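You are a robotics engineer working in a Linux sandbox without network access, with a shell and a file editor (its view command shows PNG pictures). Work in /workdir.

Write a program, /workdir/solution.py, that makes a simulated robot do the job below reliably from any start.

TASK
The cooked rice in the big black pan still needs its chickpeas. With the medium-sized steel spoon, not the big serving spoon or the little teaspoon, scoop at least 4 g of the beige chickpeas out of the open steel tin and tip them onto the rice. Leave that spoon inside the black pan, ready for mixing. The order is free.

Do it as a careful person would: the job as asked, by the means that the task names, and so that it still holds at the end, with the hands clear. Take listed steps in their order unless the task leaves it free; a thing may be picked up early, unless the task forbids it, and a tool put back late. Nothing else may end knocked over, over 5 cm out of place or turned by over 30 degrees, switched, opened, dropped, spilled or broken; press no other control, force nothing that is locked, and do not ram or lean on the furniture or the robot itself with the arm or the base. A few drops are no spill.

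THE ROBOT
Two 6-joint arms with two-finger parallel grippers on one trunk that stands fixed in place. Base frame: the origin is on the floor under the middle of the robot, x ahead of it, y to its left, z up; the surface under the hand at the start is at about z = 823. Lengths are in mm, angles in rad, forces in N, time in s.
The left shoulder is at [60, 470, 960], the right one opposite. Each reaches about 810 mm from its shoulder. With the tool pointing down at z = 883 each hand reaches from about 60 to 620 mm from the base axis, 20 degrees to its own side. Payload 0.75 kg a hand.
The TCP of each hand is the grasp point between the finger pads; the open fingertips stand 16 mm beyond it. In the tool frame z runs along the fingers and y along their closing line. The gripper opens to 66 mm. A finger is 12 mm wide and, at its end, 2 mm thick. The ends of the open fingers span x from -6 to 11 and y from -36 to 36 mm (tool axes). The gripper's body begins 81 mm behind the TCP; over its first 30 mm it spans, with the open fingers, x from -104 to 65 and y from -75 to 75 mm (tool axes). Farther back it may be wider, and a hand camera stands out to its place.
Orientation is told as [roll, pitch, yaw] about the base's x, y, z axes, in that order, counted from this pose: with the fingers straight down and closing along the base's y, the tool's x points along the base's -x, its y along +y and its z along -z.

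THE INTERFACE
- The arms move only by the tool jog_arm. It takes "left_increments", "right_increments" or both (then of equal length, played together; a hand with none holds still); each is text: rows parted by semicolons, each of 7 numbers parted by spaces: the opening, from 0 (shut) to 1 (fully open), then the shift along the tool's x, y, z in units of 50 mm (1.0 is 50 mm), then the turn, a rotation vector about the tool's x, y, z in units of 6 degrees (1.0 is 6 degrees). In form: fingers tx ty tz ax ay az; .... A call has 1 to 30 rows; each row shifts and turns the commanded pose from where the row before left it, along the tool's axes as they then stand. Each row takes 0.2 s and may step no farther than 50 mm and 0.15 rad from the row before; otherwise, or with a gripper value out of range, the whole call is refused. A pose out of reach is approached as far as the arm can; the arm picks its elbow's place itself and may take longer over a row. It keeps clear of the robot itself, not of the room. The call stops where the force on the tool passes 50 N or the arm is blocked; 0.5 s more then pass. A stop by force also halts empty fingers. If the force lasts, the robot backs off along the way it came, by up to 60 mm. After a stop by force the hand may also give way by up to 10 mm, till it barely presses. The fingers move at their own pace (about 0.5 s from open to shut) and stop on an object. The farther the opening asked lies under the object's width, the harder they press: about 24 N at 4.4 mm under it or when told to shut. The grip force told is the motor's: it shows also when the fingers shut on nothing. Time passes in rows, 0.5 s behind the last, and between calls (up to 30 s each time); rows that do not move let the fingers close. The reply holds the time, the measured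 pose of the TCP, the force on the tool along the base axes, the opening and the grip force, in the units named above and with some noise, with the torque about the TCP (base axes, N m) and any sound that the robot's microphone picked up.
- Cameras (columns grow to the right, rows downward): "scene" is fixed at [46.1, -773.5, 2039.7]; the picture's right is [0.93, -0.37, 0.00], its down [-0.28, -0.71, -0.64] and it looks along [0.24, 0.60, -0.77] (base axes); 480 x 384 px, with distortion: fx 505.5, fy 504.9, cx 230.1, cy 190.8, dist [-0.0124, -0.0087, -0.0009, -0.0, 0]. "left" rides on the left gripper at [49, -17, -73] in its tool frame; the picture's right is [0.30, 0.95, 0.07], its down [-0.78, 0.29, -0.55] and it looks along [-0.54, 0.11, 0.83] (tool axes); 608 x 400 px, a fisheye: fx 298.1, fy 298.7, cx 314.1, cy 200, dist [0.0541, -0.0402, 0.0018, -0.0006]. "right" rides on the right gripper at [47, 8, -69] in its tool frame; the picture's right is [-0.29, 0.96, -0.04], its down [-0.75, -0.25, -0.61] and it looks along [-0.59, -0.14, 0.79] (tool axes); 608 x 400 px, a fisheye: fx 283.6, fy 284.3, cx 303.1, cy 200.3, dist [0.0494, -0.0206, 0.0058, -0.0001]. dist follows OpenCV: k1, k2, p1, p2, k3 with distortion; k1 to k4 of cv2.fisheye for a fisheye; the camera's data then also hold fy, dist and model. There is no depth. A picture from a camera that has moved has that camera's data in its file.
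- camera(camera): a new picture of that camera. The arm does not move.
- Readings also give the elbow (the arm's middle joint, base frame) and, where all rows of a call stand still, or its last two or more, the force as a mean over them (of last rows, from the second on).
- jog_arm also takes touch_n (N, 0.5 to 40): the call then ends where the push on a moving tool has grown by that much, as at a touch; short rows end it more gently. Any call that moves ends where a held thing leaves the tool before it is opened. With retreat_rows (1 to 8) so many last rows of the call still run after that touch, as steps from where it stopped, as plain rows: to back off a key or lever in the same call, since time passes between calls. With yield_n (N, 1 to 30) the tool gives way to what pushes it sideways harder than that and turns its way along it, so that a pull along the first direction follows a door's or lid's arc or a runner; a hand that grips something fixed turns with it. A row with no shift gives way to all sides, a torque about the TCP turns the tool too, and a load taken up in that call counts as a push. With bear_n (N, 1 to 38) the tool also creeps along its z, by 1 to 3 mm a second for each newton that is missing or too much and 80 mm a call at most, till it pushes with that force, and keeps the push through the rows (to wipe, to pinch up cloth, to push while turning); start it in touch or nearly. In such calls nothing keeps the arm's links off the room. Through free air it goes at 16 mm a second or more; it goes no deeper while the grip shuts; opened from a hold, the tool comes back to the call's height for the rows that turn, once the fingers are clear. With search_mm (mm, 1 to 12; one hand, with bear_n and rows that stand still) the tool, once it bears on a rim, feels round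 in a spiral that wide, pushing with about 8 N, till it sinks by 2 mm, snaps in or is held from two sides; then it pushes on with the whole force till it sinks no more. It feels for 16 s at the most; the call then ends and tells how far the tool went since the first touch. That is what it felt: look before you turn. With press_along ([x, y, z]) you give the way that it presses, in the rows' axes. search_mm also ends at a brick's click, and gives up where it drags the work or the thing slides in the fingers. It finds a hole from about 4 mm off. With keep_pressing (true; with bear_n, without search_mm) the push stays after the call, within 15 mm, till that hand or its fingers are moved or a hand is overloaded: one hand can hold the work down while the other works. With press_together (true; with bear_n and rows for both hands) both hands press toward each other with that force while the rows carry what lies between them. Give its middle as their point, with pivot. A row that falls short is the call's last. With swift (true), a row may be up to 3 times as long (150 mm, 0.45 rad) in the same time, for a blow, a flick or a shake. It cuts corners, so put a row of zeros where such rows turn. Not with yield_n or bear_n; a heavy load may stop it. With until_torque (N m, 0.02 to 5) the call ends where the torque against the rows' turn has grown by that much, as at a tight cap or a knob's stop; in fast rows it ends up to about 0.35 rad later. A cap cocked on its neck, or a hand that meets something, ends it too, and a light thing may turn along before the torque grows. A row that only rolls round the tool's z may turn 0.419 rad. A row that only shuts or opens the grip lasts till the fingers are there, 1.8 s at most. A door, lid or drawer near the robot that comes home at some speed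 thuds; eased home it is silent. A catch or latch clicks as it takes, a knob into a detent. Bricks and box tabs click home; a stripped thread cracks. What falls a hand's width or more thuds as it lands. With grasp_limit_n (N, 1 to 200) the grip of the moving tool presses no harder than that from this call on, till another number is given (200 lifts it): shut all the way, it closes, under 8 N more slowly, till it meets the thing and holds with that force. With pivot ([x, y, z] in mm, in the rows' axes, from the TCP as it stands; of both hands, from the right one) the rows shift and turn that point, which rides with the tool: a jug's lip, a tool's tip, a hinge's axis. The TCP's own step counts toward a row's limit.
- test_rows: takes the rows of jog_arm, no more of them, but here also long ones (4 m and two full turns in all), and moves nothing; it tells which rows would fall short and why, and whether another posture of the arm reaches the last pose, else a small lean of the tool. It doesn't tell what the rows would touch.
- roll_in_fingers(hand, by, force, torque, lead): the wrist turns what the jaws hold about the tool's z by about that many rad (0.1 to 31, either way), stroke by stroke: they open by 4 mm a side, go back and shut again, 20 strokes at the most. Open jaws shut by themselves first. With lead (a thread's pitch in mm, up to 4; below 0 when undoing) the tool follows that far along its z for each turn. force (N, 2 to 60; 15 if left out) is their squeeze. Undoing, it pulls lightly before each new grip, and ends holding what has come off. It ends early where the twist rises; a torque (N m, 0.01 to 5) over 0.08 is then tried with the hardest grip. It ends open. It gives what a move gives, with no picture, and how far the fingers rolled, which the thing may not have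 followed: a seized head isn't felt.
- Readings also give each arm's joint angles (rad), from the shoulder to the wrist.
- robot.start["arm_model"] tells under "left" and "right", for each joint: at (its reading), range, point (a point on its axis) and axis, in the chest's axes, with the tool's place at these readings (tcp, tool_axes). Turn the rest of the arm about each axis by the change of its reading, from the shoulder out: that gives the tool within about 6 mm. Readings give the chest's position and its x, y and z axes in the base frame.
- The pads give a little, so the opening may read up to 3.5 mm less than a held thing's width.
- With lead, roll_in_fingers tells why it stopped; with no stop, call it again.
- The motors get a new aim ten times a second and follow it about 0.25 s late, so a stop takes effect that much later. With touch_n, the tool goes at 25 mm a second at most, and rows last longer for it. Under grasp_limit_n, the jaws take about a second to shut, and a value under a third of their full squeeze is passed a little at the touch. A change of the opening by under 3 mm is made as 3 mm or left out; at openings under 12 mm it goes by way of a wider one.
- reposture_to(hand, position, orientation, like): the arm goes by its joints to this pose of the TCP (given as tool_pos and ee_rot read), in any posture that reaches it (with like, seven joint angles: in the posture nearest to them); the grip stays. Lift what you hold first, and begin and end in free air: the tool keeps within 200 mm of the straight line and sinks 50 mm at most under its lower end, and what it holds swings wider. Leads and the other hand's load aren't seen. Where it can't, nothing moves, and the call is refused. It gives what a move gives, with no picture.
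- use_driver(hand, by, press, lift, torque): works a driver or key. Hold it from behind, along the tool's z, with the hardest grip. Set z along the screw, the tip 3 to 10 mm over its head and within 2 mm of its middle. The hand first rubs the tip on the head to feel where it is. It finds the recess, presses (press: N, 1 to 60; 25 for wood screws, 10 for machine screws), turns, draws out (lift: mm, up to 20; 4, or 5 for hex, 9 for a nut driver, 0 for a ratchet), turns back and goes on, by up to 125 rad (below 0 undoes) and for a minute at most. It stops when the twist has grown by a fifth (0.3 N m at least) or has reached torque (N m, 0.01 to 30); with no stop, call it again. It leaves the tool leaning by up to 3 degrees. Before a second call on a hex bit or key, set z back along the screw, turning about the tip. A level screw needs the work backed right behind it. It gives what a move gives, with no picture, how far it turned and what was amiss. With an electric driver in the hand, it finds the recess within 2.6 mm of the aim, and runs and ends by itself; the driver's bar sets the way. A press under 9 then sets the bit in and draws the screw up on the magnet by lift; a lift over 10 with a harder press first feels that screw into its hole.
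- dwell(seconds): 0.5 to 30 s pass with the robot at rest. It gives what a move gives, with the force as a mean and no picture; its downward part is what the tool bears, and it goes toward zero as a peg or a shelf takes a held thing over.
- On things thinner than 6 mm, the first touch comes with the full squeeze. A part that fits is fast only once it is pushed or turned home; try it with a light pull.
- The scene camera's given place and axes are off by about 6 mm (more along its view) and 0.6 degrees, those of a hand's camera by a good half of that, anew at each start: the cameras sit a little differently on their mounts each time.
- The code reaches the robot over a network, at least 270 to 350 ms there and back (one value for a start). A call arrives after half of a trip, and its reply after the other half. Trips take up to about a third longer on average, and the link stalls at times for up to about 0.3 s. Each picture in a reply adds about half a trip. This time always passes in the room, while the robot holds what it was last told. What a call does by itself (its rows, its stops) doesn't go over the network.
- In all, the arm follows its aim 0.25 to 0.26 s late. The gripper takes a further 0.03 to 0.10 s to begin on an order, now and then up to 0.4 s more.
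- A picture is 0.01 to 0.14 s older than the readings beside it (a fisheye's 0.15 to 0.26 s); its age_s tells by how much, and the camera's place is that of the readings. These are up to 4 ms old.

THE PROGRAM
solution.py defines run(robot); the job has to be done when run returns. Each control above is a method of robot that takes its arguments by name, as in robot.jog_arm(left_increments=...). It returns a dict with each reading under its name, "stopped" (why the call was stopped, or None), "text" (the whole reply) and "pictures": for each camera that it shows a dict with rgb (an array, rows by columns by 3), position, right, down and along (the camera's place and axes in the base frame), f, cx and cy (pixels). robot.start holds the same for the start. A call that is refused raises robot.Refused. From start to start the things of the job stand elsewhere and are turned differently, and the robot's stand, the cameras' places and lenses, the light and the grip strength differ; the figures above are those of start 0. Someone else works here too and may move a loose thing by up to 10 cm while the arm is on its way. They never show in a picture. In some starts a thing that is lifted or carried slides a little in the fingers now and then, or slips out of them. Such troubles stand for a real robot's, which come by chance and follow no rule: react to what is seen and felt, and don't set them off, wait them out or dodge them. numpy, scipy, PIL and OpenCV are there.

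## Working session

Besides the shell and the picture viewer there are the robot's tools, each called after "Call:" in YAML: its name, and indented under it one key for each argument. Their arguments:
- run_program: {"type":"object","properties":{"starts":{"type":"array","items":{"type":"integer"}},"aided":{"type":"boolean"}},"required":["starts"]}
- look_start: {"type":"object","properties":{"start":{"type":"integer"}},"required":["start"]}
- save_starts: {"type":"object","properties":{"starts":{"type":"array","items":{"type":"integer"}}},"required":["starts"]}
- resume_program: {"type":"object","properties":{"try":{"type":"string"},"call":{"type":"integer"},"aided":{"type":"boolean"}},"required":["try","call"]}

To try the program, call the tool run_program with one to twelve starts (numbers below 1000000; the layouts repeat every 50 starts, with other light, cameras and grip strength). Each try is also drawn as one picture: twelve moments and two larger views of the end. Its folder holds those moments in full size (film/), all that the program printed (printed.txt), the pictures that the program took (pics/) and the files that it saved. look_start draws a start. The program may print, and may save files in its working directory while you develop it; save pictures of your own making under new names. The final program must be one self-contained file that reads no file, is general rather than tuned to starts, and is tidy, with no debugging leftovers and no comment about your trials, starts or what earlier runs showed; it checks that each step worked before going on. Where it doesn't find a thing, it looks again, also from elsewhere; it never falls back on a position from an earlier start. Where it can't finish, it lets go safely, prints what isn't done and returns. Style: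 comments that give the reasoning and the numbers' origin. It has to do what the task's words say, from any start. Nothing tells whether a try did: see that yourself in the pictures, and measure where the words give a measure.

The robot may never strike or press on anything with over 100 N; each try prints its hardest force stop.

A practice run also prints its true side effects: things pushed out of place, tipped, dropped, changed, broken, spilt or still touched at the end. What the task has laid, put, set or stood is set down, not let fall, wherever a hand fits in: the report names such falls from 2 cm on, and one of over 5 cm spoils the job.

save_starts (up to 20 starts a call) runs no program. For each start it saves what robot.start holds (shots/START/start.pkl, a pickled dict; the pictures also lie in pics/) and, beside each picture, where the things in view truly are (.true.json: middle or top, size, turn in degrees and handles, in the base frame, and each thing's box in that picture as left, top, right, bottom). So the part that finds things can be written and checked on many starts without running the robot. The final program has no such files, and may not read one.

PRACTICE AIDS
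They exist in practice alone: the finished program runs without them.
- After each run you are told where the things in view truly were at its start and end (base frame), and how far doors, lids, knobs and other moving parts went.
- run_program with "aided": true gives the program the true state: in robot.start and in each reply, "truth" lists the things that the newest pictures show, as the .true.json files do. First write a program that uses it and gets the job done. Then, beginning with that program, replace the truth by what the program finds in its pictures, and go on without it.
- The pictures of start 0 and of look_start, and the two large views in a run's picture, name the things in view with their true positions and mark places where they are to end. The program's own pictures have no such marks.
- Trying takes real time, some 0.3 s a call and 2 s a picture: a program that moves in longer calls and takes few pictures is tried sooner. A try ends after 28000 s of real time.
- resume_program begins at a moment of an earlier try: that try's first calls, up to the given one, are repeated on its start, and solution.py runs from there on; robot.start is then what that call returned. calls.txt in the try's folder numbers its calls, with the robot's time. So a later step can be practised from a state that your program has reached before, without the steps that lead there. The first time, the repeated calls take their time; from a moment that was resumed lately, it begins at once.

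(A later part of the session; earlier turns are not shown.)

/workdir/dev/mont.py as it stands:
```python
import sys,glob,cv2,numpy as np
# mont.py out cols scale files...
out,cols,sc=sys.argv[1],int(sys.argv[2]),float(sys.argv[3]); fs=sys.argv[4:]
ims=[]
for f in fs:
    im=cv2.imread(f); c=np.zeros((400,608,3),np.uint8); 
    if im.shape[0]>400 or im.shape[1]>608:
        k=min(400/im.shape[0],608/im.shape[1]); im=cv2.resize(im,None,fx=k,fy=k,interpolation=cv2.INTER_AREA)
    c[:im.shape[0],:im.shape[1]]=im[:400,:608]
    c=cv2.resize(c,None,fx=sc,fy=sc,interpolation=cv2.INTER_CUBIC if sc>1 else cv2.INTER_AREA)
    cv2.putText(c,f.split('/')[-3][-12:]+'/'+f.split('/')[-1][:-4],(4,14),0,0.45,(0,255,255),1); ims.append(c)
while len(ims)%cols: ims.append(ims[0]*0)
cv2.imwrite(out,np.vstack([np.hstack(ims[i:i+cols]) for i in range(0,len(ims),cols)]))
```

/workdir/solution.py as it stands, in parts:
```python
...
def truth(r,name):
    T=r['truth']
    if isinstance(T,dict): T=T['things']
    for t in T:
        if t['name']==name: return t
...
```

View /tmp/m.png

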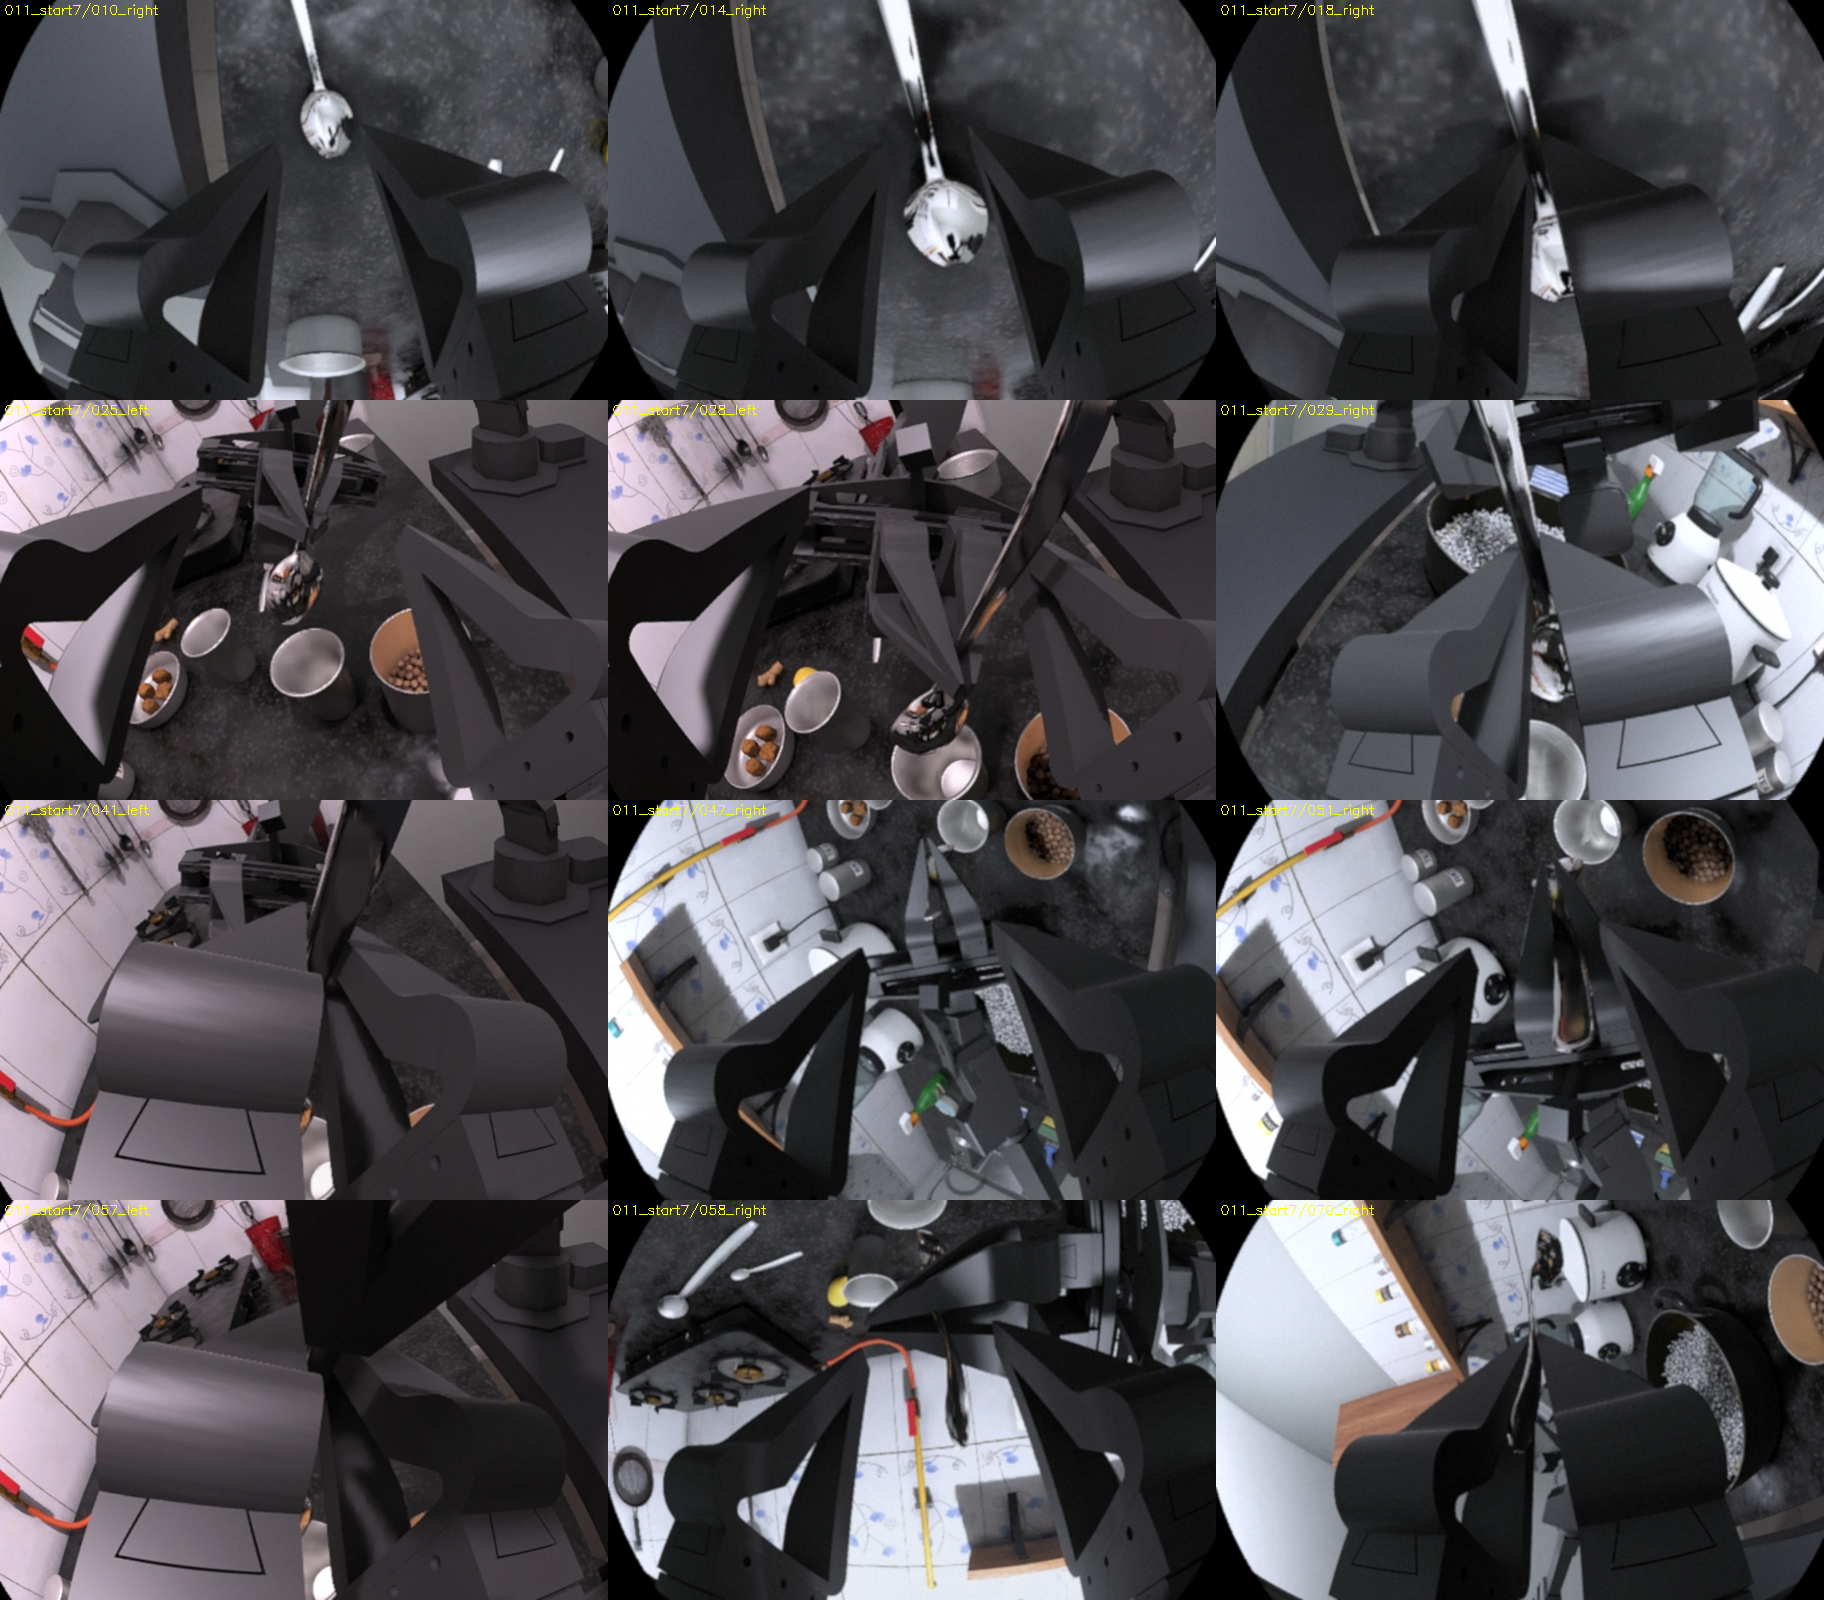

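```bash
mkdir -p /workdir/src && cd /workdir && cat > src/a_head.py <<'EOF'
"""Scoop chickpeas from the tin onto the rice and leave the spoon in the pan."""
import cv2
import numpy as np
from scipy import ndimage, optimize
from scipy.spatial.transform import Rotation

DEG = np.pi / 180
UP = np.array([0.0, 0.0, 1.0])
DOWN_POSE = np.diag([-1.0, 1.0, -1.0])  # tool axes at roll = pitch = yaw = 0


class Trouble(Exception):
    """A step did not work out; the text says what was seen or felt."""


# ---------------------------------------------------------------- geometry

def rot_x(a):
    c, s = np.cos(a), np.sin(a)
    return np.array([[1, 0, 0], [0, c, -s], [0, s, c]])


def rot_y(a):
    c, s = np.cos(a), np.sin(a)
    return np.array([[c, 0, s], [0, 1, 0], [-s, 0, c]])


def rot_z(a):
    c, s = np.cos(a), np.sin(a)
    return np.array([[c, -s, 0], [s, c, 0], [0, 0, 1]])


def turn_between(a, b):
    """Rotation vector, in the axes a, that turns the axes a into the axes b."""
    return Rotation.from_matrix(a.T @ b).as_rotvec()


def turned(axes, vector):
    return axes @ Rotation.from_rotvec(vector).as_matrix()


def tool_axes(along, closing):
    """Tool axes with the fingers pointing along one direction and closing along another."""
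    return np.array([np.cross(closing, along), closing, along]).T


def heading(azimuth):
    return np.array([np.cos(azimuth), np.sin(azimuth), 0.0])


def azimuth_of(v):
    return np.arctan2(v[1], v[0])


def wrap(a):
    return (a + np.pi) % (2 * np.pi) - np.pi


def norm(v):
    return np.linalg.norm(v, axis=-1)

EOF
cat > src/b_arm.py <<'EOF'

# -------------------------------------------------------------------- arms

# Link lengths, the upper arm's built-in bend and the joint ranges, from robot.start["arm_model"].
UPPER_ARM, FOREARM, HAND, BEND = 305.9, 300.0, 199.8, 0.1959
JOINT_RANGE = np.array([[-3.05, 3.05], [-1.81, 1.22], [0.04, 3.10], [-3.05, 3.05], [-1.83, 2.19], [-3.05, 3.05]])
WRIST_TO_TOOL = np.array([[0.0, 0, 1], [0, 1, 0], [-1, 0, 0]])
FULL_OPENING = 66.0


class Arm:
    """One arm, steered in joint space.

    Each joint sticks until its command is some way ahead of it, so the tool comes to rest up to
    15 mm off. Every joint is therefore commanded ahead by its lag for the way it is turning, and
    the lags are re-learnt from the readings after each free move.
    """

    def __init__(self, rig, side):
        self.rig, self.side = rig, side
        self.shoulder = np.array([60.0, 470.0 if side == "left" else -470.0, 960.0])
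        self.width = self.opening
        # Reading minus command (rad) at rest, after turning up (+1) and down (-1): typical values.
        self.lag = {1: np.array([-6.0, -14, -10, 3, -1, -8]) / 1000, -1: np.array([2.0, 28, 10, 8, 9, 0]) / 1000}
        self.forget_command()

    @property
    def position(self):
        return np.array(self.rig.reading[self.side + "_tool_pos"], float)

    @property
    def axes(self):
        return Rotation.from_euler("xyz", self.rig.reading[self.side + "_ee_rot"]).as_matrix() @ DOWN_POSE

    @property
    def opening(self):
        return self.rig.reading[self.side + "_opening"]

    @property
    def joints(self):
        """The six moving joints; the third reading is a dummy, and the left arm counts mirrored."""
        q = np.delete(self.rig.reading[self.side + "_joint angles"], 2)
        return q * [-1, 1, 1, -1, 1, -1] if self.side == "left" else q

    def forget_command(self):
        """At the start and after a stop, the robot's commanded pose is the measured one."""
        self.command = (self.position, self.axes)
        self.way = np.zeros(6, int)

    def forward(self, q):
        upper, fore = q[1] + BEND, q[1] + q[2]
        wrist = [UPPER_ARM * np.sin(upper) + FOREARM * np.sin(fore), 0,
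                 UPPER_ARM * np.cos(upper) + FOREARM * np.cos(fore)]
        axes = rot_z(q[0]) @ rot_y(fore - np.pi / 2) @ rot_x(q[3]) @ rot_y(q[4]) @ rot_x(q[5]) @ WRIST_TO_TOOL
        return self.shoulder + rot_z(q[0]) @ wrist + HAND * axes[:, 2], axes

    def inverse(self, position, axes):
        """Joint angles for a pose (elbow up, wrist bent as at the start), or None if out of reach."""
        wrist = position - HAND * axes[:, 2] - self.shoulder
        d = norm(wrist)
        if not 100 < d < UPPER_ARM + FOREARM - 2:
            return None
        upper = np.arccos(wrist[2] / d) - np.arccos((UPPER_ARM**2 + d**2 - FOREARM**2) / (2 * UPPER_ARM * d))
        fore = upper + np.pi - np.arccos((UPPER_ARM**2 + FOREARM**2 - d**2) / (2 * UPPER_ARM * FOREARM))
        m = (rot_z(azimuth_of(wrist)) @ rot_y(fore - np.pi / 2)).T @ axes @ WRIST_TO_TOOL.T
        q = np.array([azimuth_of(wrist), upper - BEND, fore - upper + BEND, np.arctan2(m[1, 0], -m[2, 0]),
                      np.arccos(np.clip(m[0, 0], -1, 1)), np.arctan2(m[0, 1], m[0, 2])])
        # 0.05 rad is left for commanding ahead; a wrist straighter than 0.2 rad would whirl round.
        inside = np.all(q > JOINT_RANGE[:, 0] + 0.05) and np.all(q < JOINT_RANGE[:, 1] - 0.05)
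        return q if inside and q[4] > 0.2 else None

    def plan(self, poses):
        """Joint path along straight lines through the poses, or None if a part is out of reach."""
        path = [self.inverse(*poses[0])]
        for (p0, r0), (p1, r1) in zip(poses, poses[1:]):
            turn = turn_between(r0, r1)
            n = int(max(norm(p1 - p0) / 15, norm(turn) / 0.06)) + 1
            path += [self.inverse(p0 + (p1 - p0) * t, turned(r0, turn * t)) for t in np.arange(1, n + 1) / n]
        if any(q is None for q in path) or np.abs(np.diff(path, axis=0)).max(initial=0) > 0.6:
            return None
        return np.array(path)

    def _rows_to(self, position, axes):
        """jog_arm rows from the commanded pose to a new one, each within 50 mm and 0.15 rad."""
        p, r = self.command
        turn = turn_between(r, axes)
        n = int(max(norm(position - p) / 49, norm(turn) / 0.148)) + 1
        self.command = (position, axes)
        return [[*(turned(r, turn * i / n).T @ (position - p) / n / 50), *(turn / n / (6 * DEG))] for i in range(n)]

    def _send(self, rows, **options):
        for i in range(0, len(rows), 30):
            text = ";".join(" ".join(f"{v:.6f}" for v in (min(self.width / FULL_OPENING, 1), *row))
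                            for row in rows[i:i + 30])
            reply = self.rig.reading = self.rig.robot.jog_arm(**{self.side + "_increments": text}, **options)
            if reply["stopped"] or "out of reach" in reply["text"]:
                self.forget_command()
                raise Trouble(f"the {self.side} arm stopped: {reply['stopped'] or 'out of reach'}")

    def _play(self, path, learn):
        """One row for each joint vector of the path, commanded ahead by the lags."""
        aim = self.inverse(*self.command)
        reached, turned_at = self.joints, self.joints
        aim = self.joints if aim is None else aim
        rows = []
        for q in path:
            for j, change in enumerate(q - reached):
                # A joint is not reversed for less than 3 mrad (1.5 mm at the tool).
                if change * self.way[j] > 0 or abs(change) > 0.003:
                    if change * self.way[j] <= 0:
                        turned_at[j] = reached[j]
                    self.way[j], reached[j] = np.sign(change), q[j]
                    aim[j] = q[j] - self.lag[self.way[j]][j]
            rows += self._rows_to(*self.forward(aim))
        self._send(rows)
        for j in np.flatnonzero(self.way if learn else []):
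            way = self.way[j]
            surprise = self.joints[j] - aim[j] - self.lag[way][j]
            # A joint that has not moved only shows that its lag is at least this large.
            if (self.joints[j] - turned_at[j]) * way > 0.002 or surprise * way < 0:
                self.lag[way][j] += 0.7 * np.clip(surprise, -0.02, 0.02)

    def follow(self, path, speed=150.0, spin=0.6, learn=True):
        """Run a joint path at about speed (mm/s) and spin (rad/s), easing in and out of each call."""
        poses = [self.forward(q) for q in path]
        rows = np.cumsum([0] + [max(norm(p1 - p0) / speed, norm(turn_between(r0, r1)) / spin) / 0.2 + 1e-6
                                for (p0, r0), (p1, r1) in zip(poses, poses[1:])])
        calls = int(rows[-1] / 22) + 1
        n = int(rows[-1] / calls) + 4
        pace = np.minimum(np.minimum(np.arange(n), np.arange(n)[::-1]) + 0.5, 3)
        for call in range(calls):
            at = (call + np.cumsum(pace) / pace.sum()) * rows[-1] / calls
            self._play(np.array([np.interp(at, rows, column) for column in path.T]).T, learn)

    def through(self, poses, **options):
        path = self.plan([self.forward(self.joints), *poses])
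        if path is None:
            raise Trouble(f"a move of the {self.side} arm is out of reach")
        self.follow(path, **options)

    def move(self, position, axes=None, within=None, **options):
        """Go straight to a pose; with within (mm), correct up to three times till it is that near."""
        axes = self.axes if axes is None else axes
        self.through([(position, axes)], **options)
        for _ in range(3 if within else 0):
            if norm(self.position - position) > within:
                self._play([self.inverse(position, axes)] * 2, True)

    def swing(self, position, axes):
        """Go to a pose by turning all joints evenly, which never winds up the wrist."""
        goal = self.inverse(position, axes)
        if goal is None:
            raise Trouble(f"a pose of the {self.side} arm is out of reach")
        self.follow(np.linspace(self.joints, goal, 25), speed=200, spin=0.68)

    def grip(self, width, **options):
        """Open to a width in mm, or shut with 0; gives the opening that results."""
        self.width = width
        self._send([[0] * 6], **options)
        return self.opening


class Rig:
    """The robot with its newest readings."""

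    def __init__(self, robot):
        self.robot = robot
        self.reading = robot.start
        self.left, self.right = Arm(self, "left"), Arm(self, "right")

    def look(self, name):
        return Picture(self.robot.camera(camera=name)["pictures"][name])

EOF
cat > src/c_picture.py <<'EOF'

# ----------------------------------------------------------------- pictures

class Picture:
    """A picture with the model of the camera that took it."""

    def __init__(self, data):
        self.rgb = np.asarray(data["rgb"], np.float32)
        self.gray = self.rgb.mean(axis=2)
        self.position = np.array(data["position"], float)
        u, _, vt = np.linalg.svd(np.array([data["right"], data["down"], data["along"]], float).T)
        self.axes = u @ vt
        self.focal = np.array([data["f"], data.get("fy", data["f"])])
        self.centre = np.array([data["cx"], data["cy"]])
        self.dist = np.array(data.get("dist", np.zeros(5)), float)
        self.fisheye = data.get("model") == "fisheye"

    def project(self, points):
        x, y, z = np.moveaxis((points - self.position) @ self.axes, -1, 0)
        k = self.dist
        if self.fisheye:
            r = np.hypot(x, y) + 1e-9
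            t = np.arctan2(r, z)
            gain = t * np.polyval([*k[3::-1], 1], np.minimum(t * t, 1.7)) / r
            return np.stack([x * gain, y * gain], -1) * self.focal + self.centre
        x, y = x / z, y / z
        r2 = x * x + y * y
        gain = np.polyval([k[4], k[1], k[0], 1], np.minimum(r2, 1))
        return np.stack([x * gain + 2 * k[2] * x * y + k[3] * (r2 + 2 * x * x),
                         y * gain + 2 * k[3] * x * y + k[2] * (r2 + 2 * y * y)], -1) * self.focal + self.centre

    def sample(self, image, points, outside=0.0):
        """The image's values where a 2-D array of points in the room shows in it."""
        uv = self.project(points).astype(np.float32)
        return cv2.remap(image, uv[..., 0], uv[..., 1], cv2.INTER_LINEAR, borderValue=(outside,) * 3)

EOF
cat > dev/wrap.py <<'EOF'

# ======== development wrapper (not part of the final program) ========
import pickle, sys, traceback, time as _time
np.set_printoptions(precision=1, suppress=True, linewidth=200)
LOG = []
def _tag():
    f = sys._getframe(2); names = []
    while f:
        n = f.f_code.co_name
        if n in ('run', '_run'): break
        if n not in ('_send', '_play', 'follow', 'through', 'call', '<lambda>', '<listcomp>'): names.append(f'{n}')
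        f = f.f_back
    return '/'.join(names[::-1][-3:])
class Spy:
    def __init__(s, robot):
        s._r = robot; s.Refused = robot.Refused; s.n = 0
        s.start = robot.start
        if 't' not in s.start:
            s.start = dict(robot.dwell(seconds=0.5)); s.n += 1
        s.last = s.start; s.truth = {}; s._take(s.start)
        LOG.append(dict(n=0, tag='start', kind='start', r=dict(s.start)))
    def _take(s, r):
        T = r.get('truth') or []
        if isinstance(T, dict): T = T['things']
        for t in T: s.truth[t['name']] = dict(t, n=s.n)
        if 't' in r: s.last = r
    def __getattr__(s, name):
        def call(**kw):
            tag = _tag(); r = getattr(s._r, name)(**kw); s.n += 1; s._take(r)
            e = dict(n=s.n, tag=tag, kind=name, kw={k: v for k, v in kw.items() if 'incr' not in k}, r=dict(r))
            if name == 'jog_arm':
                arm = sys._getframe(1).f_locals.get('self')
                side = arm.side; e.update(side=side, cmd=arm.command, way=arm.way.copy(), lag={k: v.copy() for k, v in arm.lag.items()})
                R = Rotation.from_euler('xyz', r[side + '_ee_rot']).as_matrix() @ DOWN_POSE; p = np.array(r[side + '_tool_pos'])
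                path = sys._getframe(2).f_locals.get('path'); o = f"  #{s.n} t{r['t']:.0f} {side[0].upper()} {tag} p{p}"
                if path is not None: o += f" err{p - arm.forward(path[-1])[0]}"; e['goal'] = path[-1]
                o += f" op{r[side + '_opening']}/{r[side + '_finger_force']:.0f} F{np.round(r[side + '_wrist_force']).astype(int)}"
                t = s.truth.get('spoon')
                if t and t['n'] == s.n:
                    h = np.array(t['handles'][0]); c = np.array(t['centre'])
                    if norm(c - p) < 130: o += f" | c{R.T @ (c - p)} h{R.T @ (h - p)} y{t['yaw']:.0f} t{t['tilt']}"
                if r['stopped']: o += ' STOP ' + r['stopped']
                snd = [l for l in r['text'].split('\n') if 'sound' in l.lower() or 'heard' in l.lower()]
                print(o, *snd)
            elif name == 'camera':
                e['reading'] = {k: v for k, v in s.last.items() if k not in ('pictures', 'text', 'truth', 'arm_model')}
                print(f"  #{s.n} cam {kw['camera']} {tag}")
            LOG.append(e); return r
        return call
_run = run
def run(robot):
    spy = Spy(robot)
    try: _run(spy)
    except Exception: print('CRASH', traceback.format_exc())
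    finally: pickle.dump(LOG, open('log.pkl', 'wb')); print('CPU', _time.process_time())
EOF
cat > dev/e6.py <<'EOF'
def run(robot):
    rig=Rig(robot); R,L=rig.right,rig.left
    z0=robot.truth['chickpea tin']['foot_top_z'][0]
    A=lambda *v: np.array(v,float)
    R.swing(A(480,-200,1060),DOWN_POSE)
    L.swing(A(330,60,1120),rot_z(-55*DEG)@rot_y(-65*DEG)@DOWN_POSE)
    for w in (0,30,66):
        R.grip(w)
        for a in ((-60,30,120) if w!=30 else (120,30,-60)):
            R.swing(A(480,-200,1060),rot_z(a*DEG)@DOWN_POSE); rig.look('left')
    L.swing(A(280,300,1120),DOWN_POSE)
    R.grip(0)
    # touch tests: horizontal tool, different sides down
    z=heading(5*DEG)
    for name,Rt,w in [('y',tool_axes(z,-UP),0),('y66',tool_axes(z,-UP),66),('x+',tool_axes(z,-UP)@rot_z(90*DEG),0),('xy',tool_axes(z,-UP)@rot_z(45*DEG),0)]:
        R.grip(w)
        R.swing(A(420,-260,z0+150),Rt); R.move(A(420,-260,z0+100),Rt,within=2)
        print(name,'down dir in tool',Rt.T@-UP)
        for h in range(90,20,-10):
            R.move(A(420,-260,z0+h),Rt,learn=False)
            print('   h',h,'axis at -95:',(R.position-95*R.axes[:,2])[2]-z0,'wrist',(R.position-200*R.axes[:,2])[2]-z0)
            if R.position[2]-z0-h>14: break
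        rig.look('scene')
        R.move(A(420,-260,z0+150),Rt)
EOF
cat > dev/mk.sh <<'EOF'
#!/bin/bash
# mk.sh files... : builds solution.py from the base parts, the given files and the logging wrapper
cd /workdir; cat src/a_head.py src/b_arm.py src/c_picture.py "$@" dev/wrap.py > solution.py; python -c "import ast;ast.parse(open('solution.py').read())"
EOF
chmod +x dev/mk.sh; dev/mk.sh dev/e6.py
cat > dev/off.py <<'EOF'
# offline helpers
import sys,glob,pickle,json,os
_src=''.join(open(f).read() for f in sorted(glob.glob('/workdir/src/*.py')))
exec(compile(_src,'src','exec'))
np.set_printoptions(precision=1,suppress=True,linewidth=200)
A=lambda *v: np.array(v,float)
class Fake:
    def __init__(s,i): s.start=pickle.load(open(f'/workdir/shots/{i}/start.pkl','rb'))
def things(i):
    T={}
    for c in ['scene','left','right']:
        for t in json.load(open(f'/workdir/shots/{i}/pics/000_{c}.true.json'))['things']: T[t['name'] if t['name']!='steel tumbler' else 'tumbler%d'%t['centre'][0]]=t
    return T
def log(run): return pickle.load(open(f'/workdir/runs/{run}/log.pkl','rb'))
def tr(r,name):
    T=r.get('truth') or []
    if isinstance(T,dict): T=T['things']
    for t in T:
        if t['name']==name: return t
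EOF
python - <<'EOF'
exec(open('/workdir/dev/off.py').read())
rig=Rig(Fake(5)); R,L=rig.right,rig.left
np.set_printoptions(precision=2)
print(L.inverse(A(330,60,1120),rot_z(-55*DEG)@rot_y(-65*DEG)@DOWN_POSE))
for a in (-60,30,120): print(R.inverse(A(480,-200,1060),rot_z(a*DEG)@DOWN_POSE))
z=heading(5*DEG)
for k in (0,90,45):
  Rt=tool_axes(z,-UP)@rot_z(k*DEG)
  for h in (150,30): print(Rt.T@-UP,R.inverse(A(420,-260,811+h),Rt))
print({k:(v['centre'],v['yaw']) for k,v in things(5).items()})
EOF
```

```text
[-1.01 -0.14  1.92  0.18  0.24 -0.19]
[0.57 0.56 0.75 0.   1.83 1.62]
[0.57 0.56 0.75 0.   1.83 0.05]
[ 0.57  0.56  0.75  0.    1.83 -1.52]
[0. 1. 0.] [ 0.87  0.25  2.48 -2.31  1.29  1.27]
[0. 1. 0.] [ 0.87  0.74  2.39 -2.35  1.56  1.56]
[1. 0. 0.] [ 0.87  0.25  2.48 -2.31  1.29  2.84]
[1. 0. 0.] None
[0.71 0.71 0.  ] [ 0.87  0.25  2.48 -2.31  1.29  2.06]
[0.71 0.71 0.  ] [ 0.87  0.74  2.39 -2.35  1.56  2.35]
{'spoon': ([515.0, -178.0, 819.0], -148.0), 'chickpea tin': ([506.0, -10.0, 861.0], 44.0), 'black cooking pan': ([585.0, 238.0, 867.0], -169.0)}
```

```bash
cd /workdir && sed -i 's/A(420,-260/A(480,-340/g; s/heading(5\*DEG)/heading(-15*DEG)/; s/rot_z(90\*DEG),0)/rot_z(80*DEG),0)/; s/rot_y(-65\*DEG)/rot_y(-55*DEG)/' dev/e6.py && dev/mk.sh dev/e6.py && python - <<'EOF'
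exec(open('/workdir/dev/off.py').read())
rig=Rig(Fake(0)); R,L=rig.right,rig.left
np.set_printoptions(precision=2)
print(L.inverse(A(330,60,1120),rot_z(-55*DEG)@rot_y(-55*DEG)@DOWN_POSE))
z=heading(-15*DEG)
for k in (0,80,45):
  Rt=tool_axes(z,-UP)@rot_z(k*DEG)
  for h in (150,30): print(Rt.T@-UP,R.inverse(A(480,-340,823+h),Rt))
EOF
```

```text
[-1.   -0.1   1.77  0.07  0.51 -0.09]
[0. 1. 0.] [ 0.68  0.28  2.34 -2.14  1.27  1.13]
[0. 1. 0.] [ 0.68  0.71  2.26 -2.2   1.47  1.44]
[0.98 0.17 0.  ] [ 0.68  0.28  2.34 -2.14  1.27  2.53]
[0.98 0.17 0.  ] [ 0.68  0.71  2.26 -2.2   1.47  2.83]
[0.71 0.71 0.  ] [ 0.68  0.28  2.34 -2.14  1.27  1.92]
[0.71 0.71 0.  ] [ 0.68  0.71  2.26 -2.2   1.47  2.22]
```

Call:
run_program:
  starts: [0]
  aided: true

```text
start 0: the program ran to its end; ended at 119 s after 66 calls; force stops 0; side effects: none; picture: runs/012_start0/film.png
truly, at the start (base frame, mm): spoon middle [408.0, -154.0, 832.0], turned 168.0 degrees; chickpea tin middle [490.0, -2.0, 873.0], turned -65.0 degrees; black cooking pan middle [470.0, 329.0, 880.0], turned -54.0 degrees; tea pan middle [438.0, -619.0, 872.0], turned -65.0 degrees; steel tumbler middle [573.0, 77.0, 869.0], turned -73.0 degrees
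truly, at the end (base frame, mm): spoon middle [408.0, -154.0, 832.0], turned 168.0 degrees; chickpea tin middle [490.0, -2.0, 873.0], turned -65.0 degrees; black cooking pan middle [470.0, 329.0, 880.0], turned -54.0 degrees; steel rice spoon middle [599.0, -329.0, 835.0], turned -72.0 degrees; teaspoon middle [655.0, -222.0, 828.0], turned -90.0 degrees; large burner knob middle [701.0, -453.0, 869.0], turned to 0.0 degrees (shut 0.0, open 180.0); tea pan middle [438.0, -619.0, 872.0], turned -65.0 degrees; lemon middle [730.0, -162.0, 843.0], turned -75.0 degrees; steel tumbler middle [648.0, -63.0, 869.0], turned -110.0 degrees; large burner cap middle [852.0, -408.0, 922.0], turned -86.0 degrees; large pan support middle [852.0, -408.0, 922.0], turned -86.0 degrees; small burner knob middle [715.0, -643.0, 869.0], turned to 0.0 degrees (shut 0.0, open 180.0); lump of jaggery middle [748.0, -69.0, 840.0], turned -60.0 degrees; lump of jaggery middle [783.0, -81.0, 841.0], turned -73.0 degrees; jaggery bowl middle [772.0, -57.0, 841.0], turned -86.0 degrees; lump of jaggery middle [760.0, -33.0, 839.0], turned -71.0 degrees
truly, parts that move: large burner knob turns from 0 (shut) to 180 (open) degrees: 0 at the start, 0 to 0 on the way, 0 at the end; small burner knob turns from 0 (shut) to 180 (open) degrees: 0 at the start, 0 to 0 on the way, 0 at the end
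975633492 wrist 68.86162053965256
  #44 cam scene look
  #45 t84 R move p[ 478.8 -340.   972.5] err[-1.2  0.  -0.5] op66.0/0 F[  6   6 -10]
  #46 t85 R grip p[ 478.7 -340.1  972.6] op0.0/19 F[  7   7 -11]
  #47 t89 R swing p[ 480.1 -339.7  974.3] err[0.1 0.3 1.3] op0.0/19 F[-5 -1 -7]
  #48 t91 R move p[ 479.8 -341.2  923.1] err[-0.2 -1.2  0.1] op0.0/19 F[-9 -6  8]
x+ down dir in tool [1.  0.2 0. ]
  #49 t92 R move p[ 481.2 -340.   912.8] err[ 1.2 -0.  -0.2] op0.0/19 F[-5 -6  8]
   h 90 axis at -95: 89.47736352217271 wrist 89.12076530983745
  #50 t94 R move p[ 481.  -339.9  903.3] err[1.  0.1 0.3] op0.0/19 F[-6 -7  9]
   h 80 axis at -95: 80.01096155244579 wrist 79.69149800514924
  #51 t96 R move p[ 480.5 -340.2  893. ] err[ 0.5 -0.2  0. ] op0.0/19 F[-8 -6  8]
   h 70 axis at -95: 69.74456073887234 wrist 69.46223313446819
  #52 t97 R move p[ 480.9 -339.5  886.9] err[0.9 0.5 3.9] op0.0/19 F[-12  -7  16]
   h 60 axis at -95: 62.822003574497785 wrist 61.63053384104808
  #53 t99 R move p[ 482.3 -338.2  888.1] err[ 2.3  1.8 15.1] op0.0/19 F[-19  -9  32]
   h 50 axis at -95: 61.85278562469523 wrist 58.26375920988471
  #54 cam scene look
  #55 t101 R move p[ 480.2 -338.4  971.5] err[ 0.2  1.6 -1.5] op0.0/19 F[  9   9 -10]
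  #56 t102 R grip p[ 480.1 -337.9  971.9] op0.0/18 F[  8   9 -10]
  #57 t105 R swing p[ 479.5 -339.2  972.9] err[-0.5  0.8 -0.1] op0.0/19 F[ 6  6 -9]
  #58 t107 R move p[ 480.5 -340.1  922.8] err[ 0.5 -0.1 -0.2] op0.0/19 F[-9 -6  7]
xy down dir in tool [0.7 0.7 0. ]
  #59 t108 R move p[ 481.1 -339.2  912.5] err[ 1.1  0.8 -0.5] op0.0/19 F[-7 -6  8]
   h 90 axis at -95: 89.28513816071302 wrist 89.04765928571157
  #60 t110 R move p[ 480.8 -339.8  901.9] err[ 0.8  0.2 -1.1] op0.0/18 F[-8 -5  8]
   h 80 axis at -95: 78.685138160713 wrist 78.44765928571144
  #61 t112 R move p[ 480.5 -339.9  892.8] err[ 0.5  0.1 -0.2] op0.0/19 F[-8 -5  8]
   h 70 axis at -95: 69.58513816071297 wrist 69.34765928571142
  #62 t113 R move p[ 481.  -339.8  883.1] err[1.  0.2 0.1] op0.0/19 F[-7 -5  9]
   h 60 axis at -95: 59.88513816071304 wrist 59.6476592857116
  #63 t115 R move p[ 481.4 -340.6  883.2] err[ 1.4 -0.6 10.2] op0.0/19 F[-15 -10  22]
   h 50 axis at -95: 57.92377941299219 wrist 55.40795665893097
  #64 t117 R move p[ 483.4 -339.1  884.4] err[ 3.4  0.9 21.4] op0.0/19 F[-24 -13  41]
   h 40 axis at -95: 56.75203669970335 wrist 51.61481410463864
  #65 cam scene look
  #66 t119 R move p[ 479.6 -339.4  972.5] err[-0.4  0.6 -0.5] op0.0/19 F[ 10   8 -10]
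CPU 0.756862236
```

```bash
cd /workdir && head -62 runs/012_start0/printed.txt | cut -c1-150; python dev/mont.py /tmp/m.png 3 1 $(ls runs/012_start0/pics/*left.png | tail -n +2)
```

```text
  #1 t3 R swing p[ 481.  -197.2 1052.1] err[ 1.   2.8 -7.9] op66.0/0 F[-22 -14 -11]
  #2 t7 L swing p[ 328.3   60.3 1120.6] err[-1.7  0.3  0.6] op66.0/0 F[  8 -13   5]
  #3 t8 R grip p[ 482.2 -195.6 1052.3] op0.0/16 F[-3 -3  1]
  #4 t11 R swing p[ 480.  -199.  1053.3] err[-0.   1.  -6.7] op0.0/16 F[21 15  8]
  #5 cam left look
  #6 t16 R swing p[ 481.1 -202.4 1057.6] err[ 1.1 -2.4 -2.4] op0.0/16 F[22 14  7]
  #7 cam left look
  #8 t20 R swing p[ 482.3 -199.9 1065.5] err[2.3 0.1 5.5] op0.0/17 F[9 5 0]
  #9 cam left look
  #10 t22 R grip p[ 481.4 -200.1 1066.1] op30.0/0 F[ -8  -5 -11]
  #11 t23 R swing p[ 479.4 -201.5 1060.8] err[-0.6 -1.5  0.8] op30.0/0 F[-6 -2 -9]
  #12 cam left look
  #13 t27 R swing p[ 481.7 -200.2 1056. ] err[ 1.7 -0.2 -4. ] op30.0/0 F[-14  -8  -6]
  #14 cam left look
  #15 t32 R swing p[ 481.8 -200.  1058.7] err[ 1.8 -0.  -1.3] op30.0/0 F[13  8  2]
  #16 cam left look
  #17 t34 R grip p[ 482.  -200.2 1061.2] op66.0/0 F[ 5  2 -3]
  #18 t35 R swing p[ 480.8 -200.9 1062.4] err[ 0.8 -0.9  2.4] op66.0/0 F[ -6  -4 -11]
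  #19 cam left look
  #20 t40 R swing p[ 481.  -200.6 1062. ] err[ 1.  -0.6  2. ] op66.0/0 F[17 11  6]
  #21 cam left look
  #22 t44 R swing p[ 480.1 -201.  1056.9] err[ 0.1 -1.  -3.1] op66.0/0 F[-16 -11  -8]
  #23 cam left look
  #24 t48 L swing p[ 278.9  301.2 1122.8] err[-1.1  1.2  2.8] op66.0/0 F[ 1 -2 -8]
  #25 t49 R grip p[ 479.9 -201.1 1056.9] op0.0/19 F[-16 -11  -8]
  #26 t50 R grip p[ 479.9 -201.1 1056.9] op0.0/19 F[-16 -10  -8]
  #27 t56 R swing p[ 481.1 -339.1  978.9] err[1.1 0.9 5.9] op0.0/19 F[  9   8 -10]
  #28 t58 R move p[ 478.5 -340.6  921.7] err[-1.5 -0.6 -1.3] op0.0/19 F[-7 -6  7]
  #29 t59 R move p[ 479.3 -340.1  922.4] err[-0.7 -0.1 -0.6] op0.0/19 F[-7 -7  7]
y down dir in tool [0. 1. 0.]
  #30 t61 R move p[ 479.7 -340.5  914. ] err[-0.3 -0.5  1. ] op0.0/19 F[-6 -6  8]
   h 90 axis at -95: 90.98065104564898 wrist 90.95926535926094
  #31 t62 R move p[ 479.7 -339.8  904.7] err[-0.3  0.2  1.7] op0.0/19 F[-7 -7  8]
   h 80 axis at -95: 81.01565696430941 wrist 80.25927781959865
  #32 t64 R move p[ 480. -339.  897.] err[0. 1. 4.] op0.0/19 F[-11  -7  13]
   h 70 axis at -95: 72.8406798222046 wrist 71.55932594148328
  #33 t66 R move p[ 480.4 -337.5  898.6] err[ 0.4  2.5 15.6] op0.0/20 F[-17  -7  30]
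   h 60 axis at -95: 72.73120348207283 wrist 69.5604283833112
  #34 cam scene look
  #35 t68 R move p[ 480.5 -342.3  972. ] err[ 0.5 -2.3 -1. ] op0.0/19 F[ 10   9 -10]
  #36 t70 R grip p[ 480.4 -343.3  972. ] op66.0/0 F[ 0 -2 -1]
  #37 t72 R swing p[ 478.8 -339.4  974.7] err[-1.2  0.6  1.7] op66.0/0 F[  9   6 -10]
  #38 t73 R move p[ 480.3 -341.1  925. ] err[ 0.3 -1.1  2. ] op66.0/0 F[-8 -6  8]
  #39 t75 R move p[ 480.2 -341.5  923.6] err[ 0.2 -1.5  0.6] op66.0/0 F[-8 -8  8]
y66 down dir in tool [0. 1. 0.]
  #40 t76 R move p[ 480.2 -340.2  913. ] err[ 0.2 -0.2  0. ] op66.0/0 F[-7 -7  8]
   h 90 axis at -95: 89.69565400091449 wrist 89.35927158087259
  #41 t78 R move p[ 480.5 -340.   903.4] err[ 0.5 -0.   0.4] op66.0/0 F[-6 -6  9]
   h 80 axis at -95: 80.09565400091446 wrist 79.75927158087256
  #42 t79 R move p[ 480.  -339.6  897.2] err[-0.   0.4  4.2] op66.0/0 F[-10  -8  15]
   h 70 axis at -95: 73.04069431367668 wrist 71.75935644984554
  #43 t81 R move p[ 479.4 -338.3  898.9] err[-0.6  1.7 15.9] op66.0/0 F[-24 -10  36]
   h 60 axis at -95: 72.55676975633492 wrist 68.86162053965256
  #44 cam scene look
  #45 t84 R move p[ 478.8 -340.   972.5] err[-1.2  0.  -0.5] op66.0/0 F[  6   6 -10]
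  #46 t85 R grip p[ 478.7 -340.1  972.6] op0.0/19 F[  7   7 -11]
  #47 t89 R swing p[ 480.1 -339.7  974.3] err[0.1 0.3 1.3] op0.0/19 F[-5 -1 -7]
  #48 t91 R move p[ 479.8 -341.2  923.1] err[-0.2 -1.2  0.1] op0.0/19 F[-9 -6  8]
x+ down dir in tool [1.  0.2 0. ]
  #49 t92 R move p[ 481.2 -340.   912.8] err[ 1.2 -0.  -0.2] op0.0/19 F[-5 -6  8]
   h 90 axis at -95: 89.47736352217271 wrist 89.12076530983745
  #50 t94 R move p[ 481.  -339.9  903.3] err[1.  0.1 0.3] op0.0/19 F[-6 -7  9]
```

View /tmp/m.png

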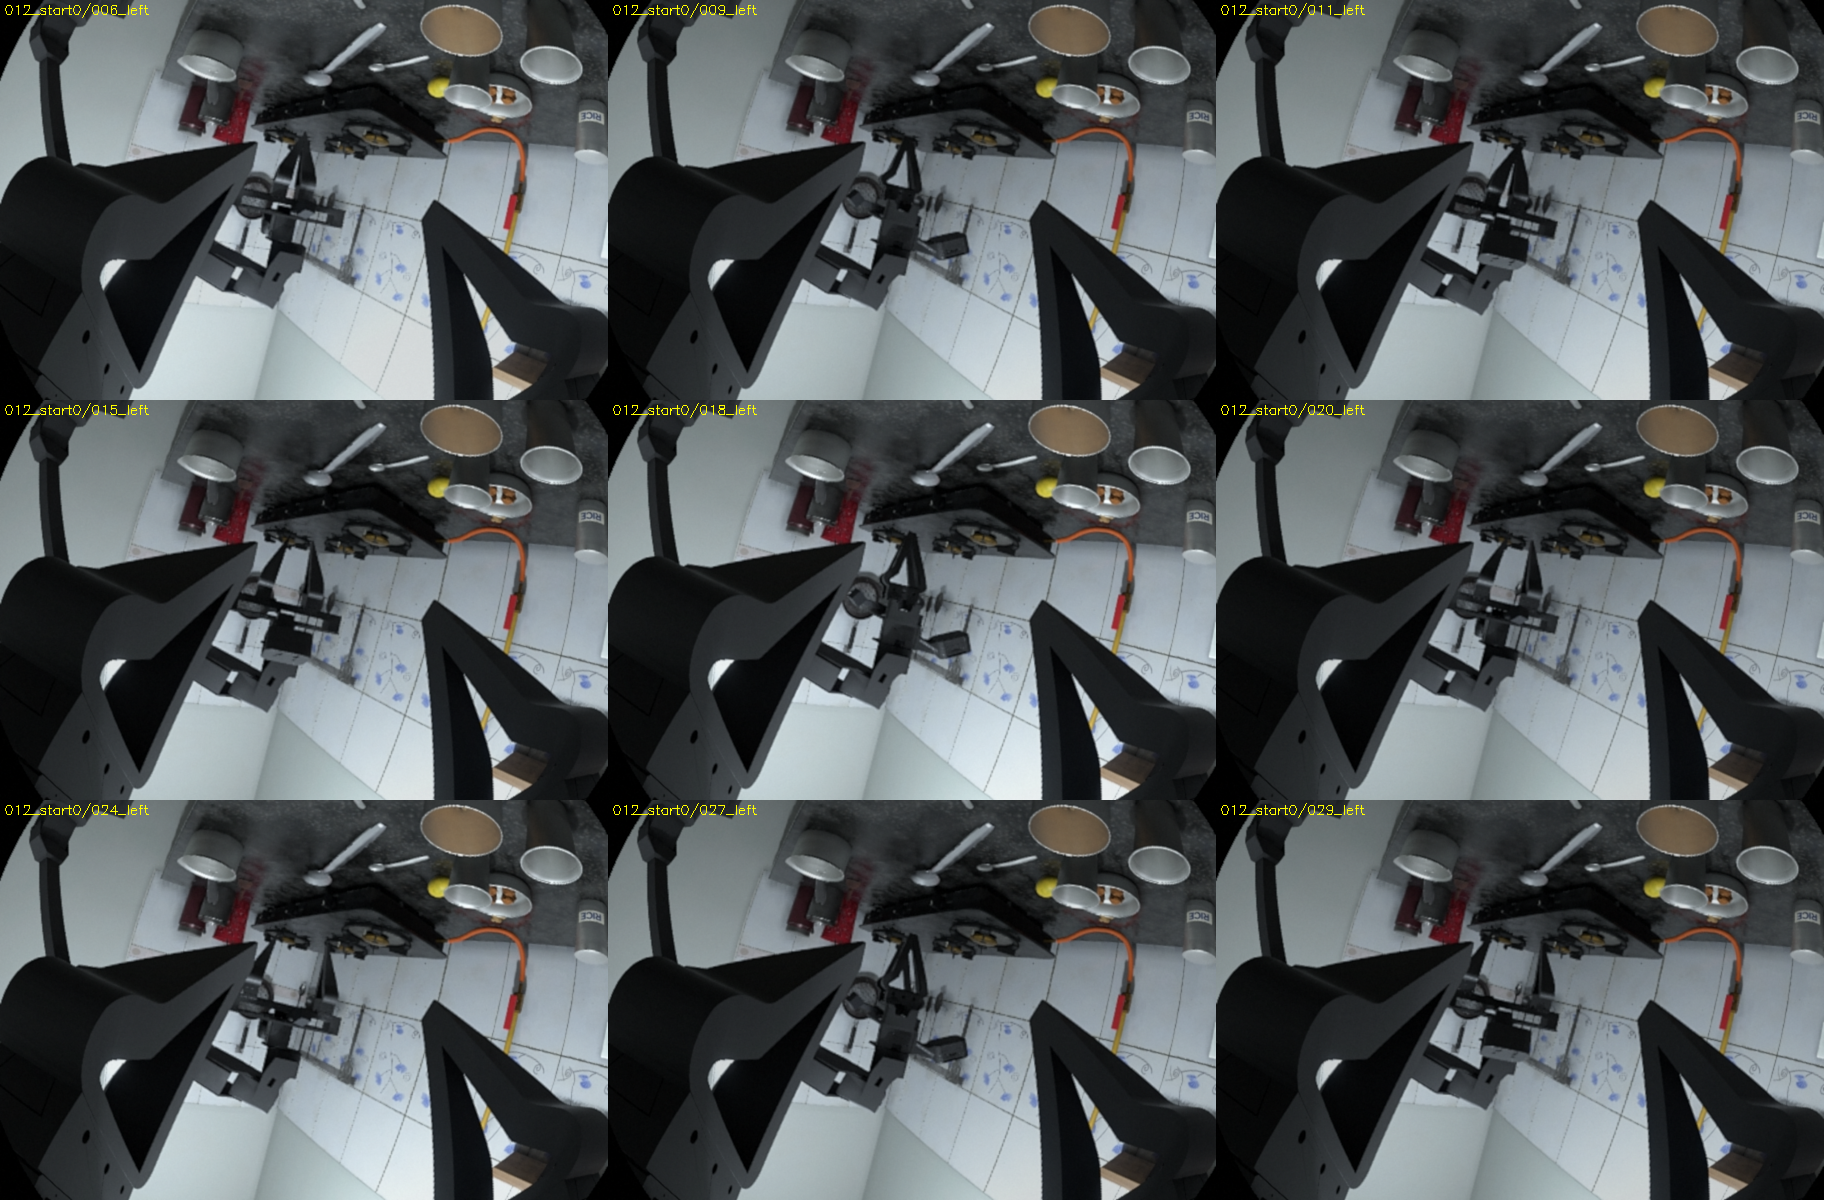

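```bash
cd /workdir && python - <<'EOF'
exec(open('/workdir/dev/off.py').read())
Lg=[e for e in log('012_start0') if e['kind']=='camera' and 'left' in e['r']['pictures']]
out=[]
for i,ax in [(3,1),(4,0),(8,1)]:
    e=Lg[i]; P=Picture(e['r']['pictures']['left']); r=e['reading']
    p=np.array(r['right_tool_pos']); R=Rotation.from_euler('xyz',r['right_ee_rot']).as_matrix()@DOWN_POSE
    u,z=np.meshgrid(np.arange(-130,130,0.5),np.arange(-260,40,0.5))
    im=P.sample(P.rgb,p+u[...,None]*R[:,ax]+z[...,None]*R[:,2]); im=(255*(im/255)**0.6).astype(np.uint8)[...,::-1].copy()
    for a in range(-120,130,20):
        for b in range(-240,40,20): cv2.circle(im,((a+130)*2,(b+260)*2),2 if a%100==0 and b%100==0 else 1,(0,255,255),-1)
    out.append(im)
cv2.imwrite('/tmp/m.png',np.hstack(out))
EOF
```

```text
(no output)
```

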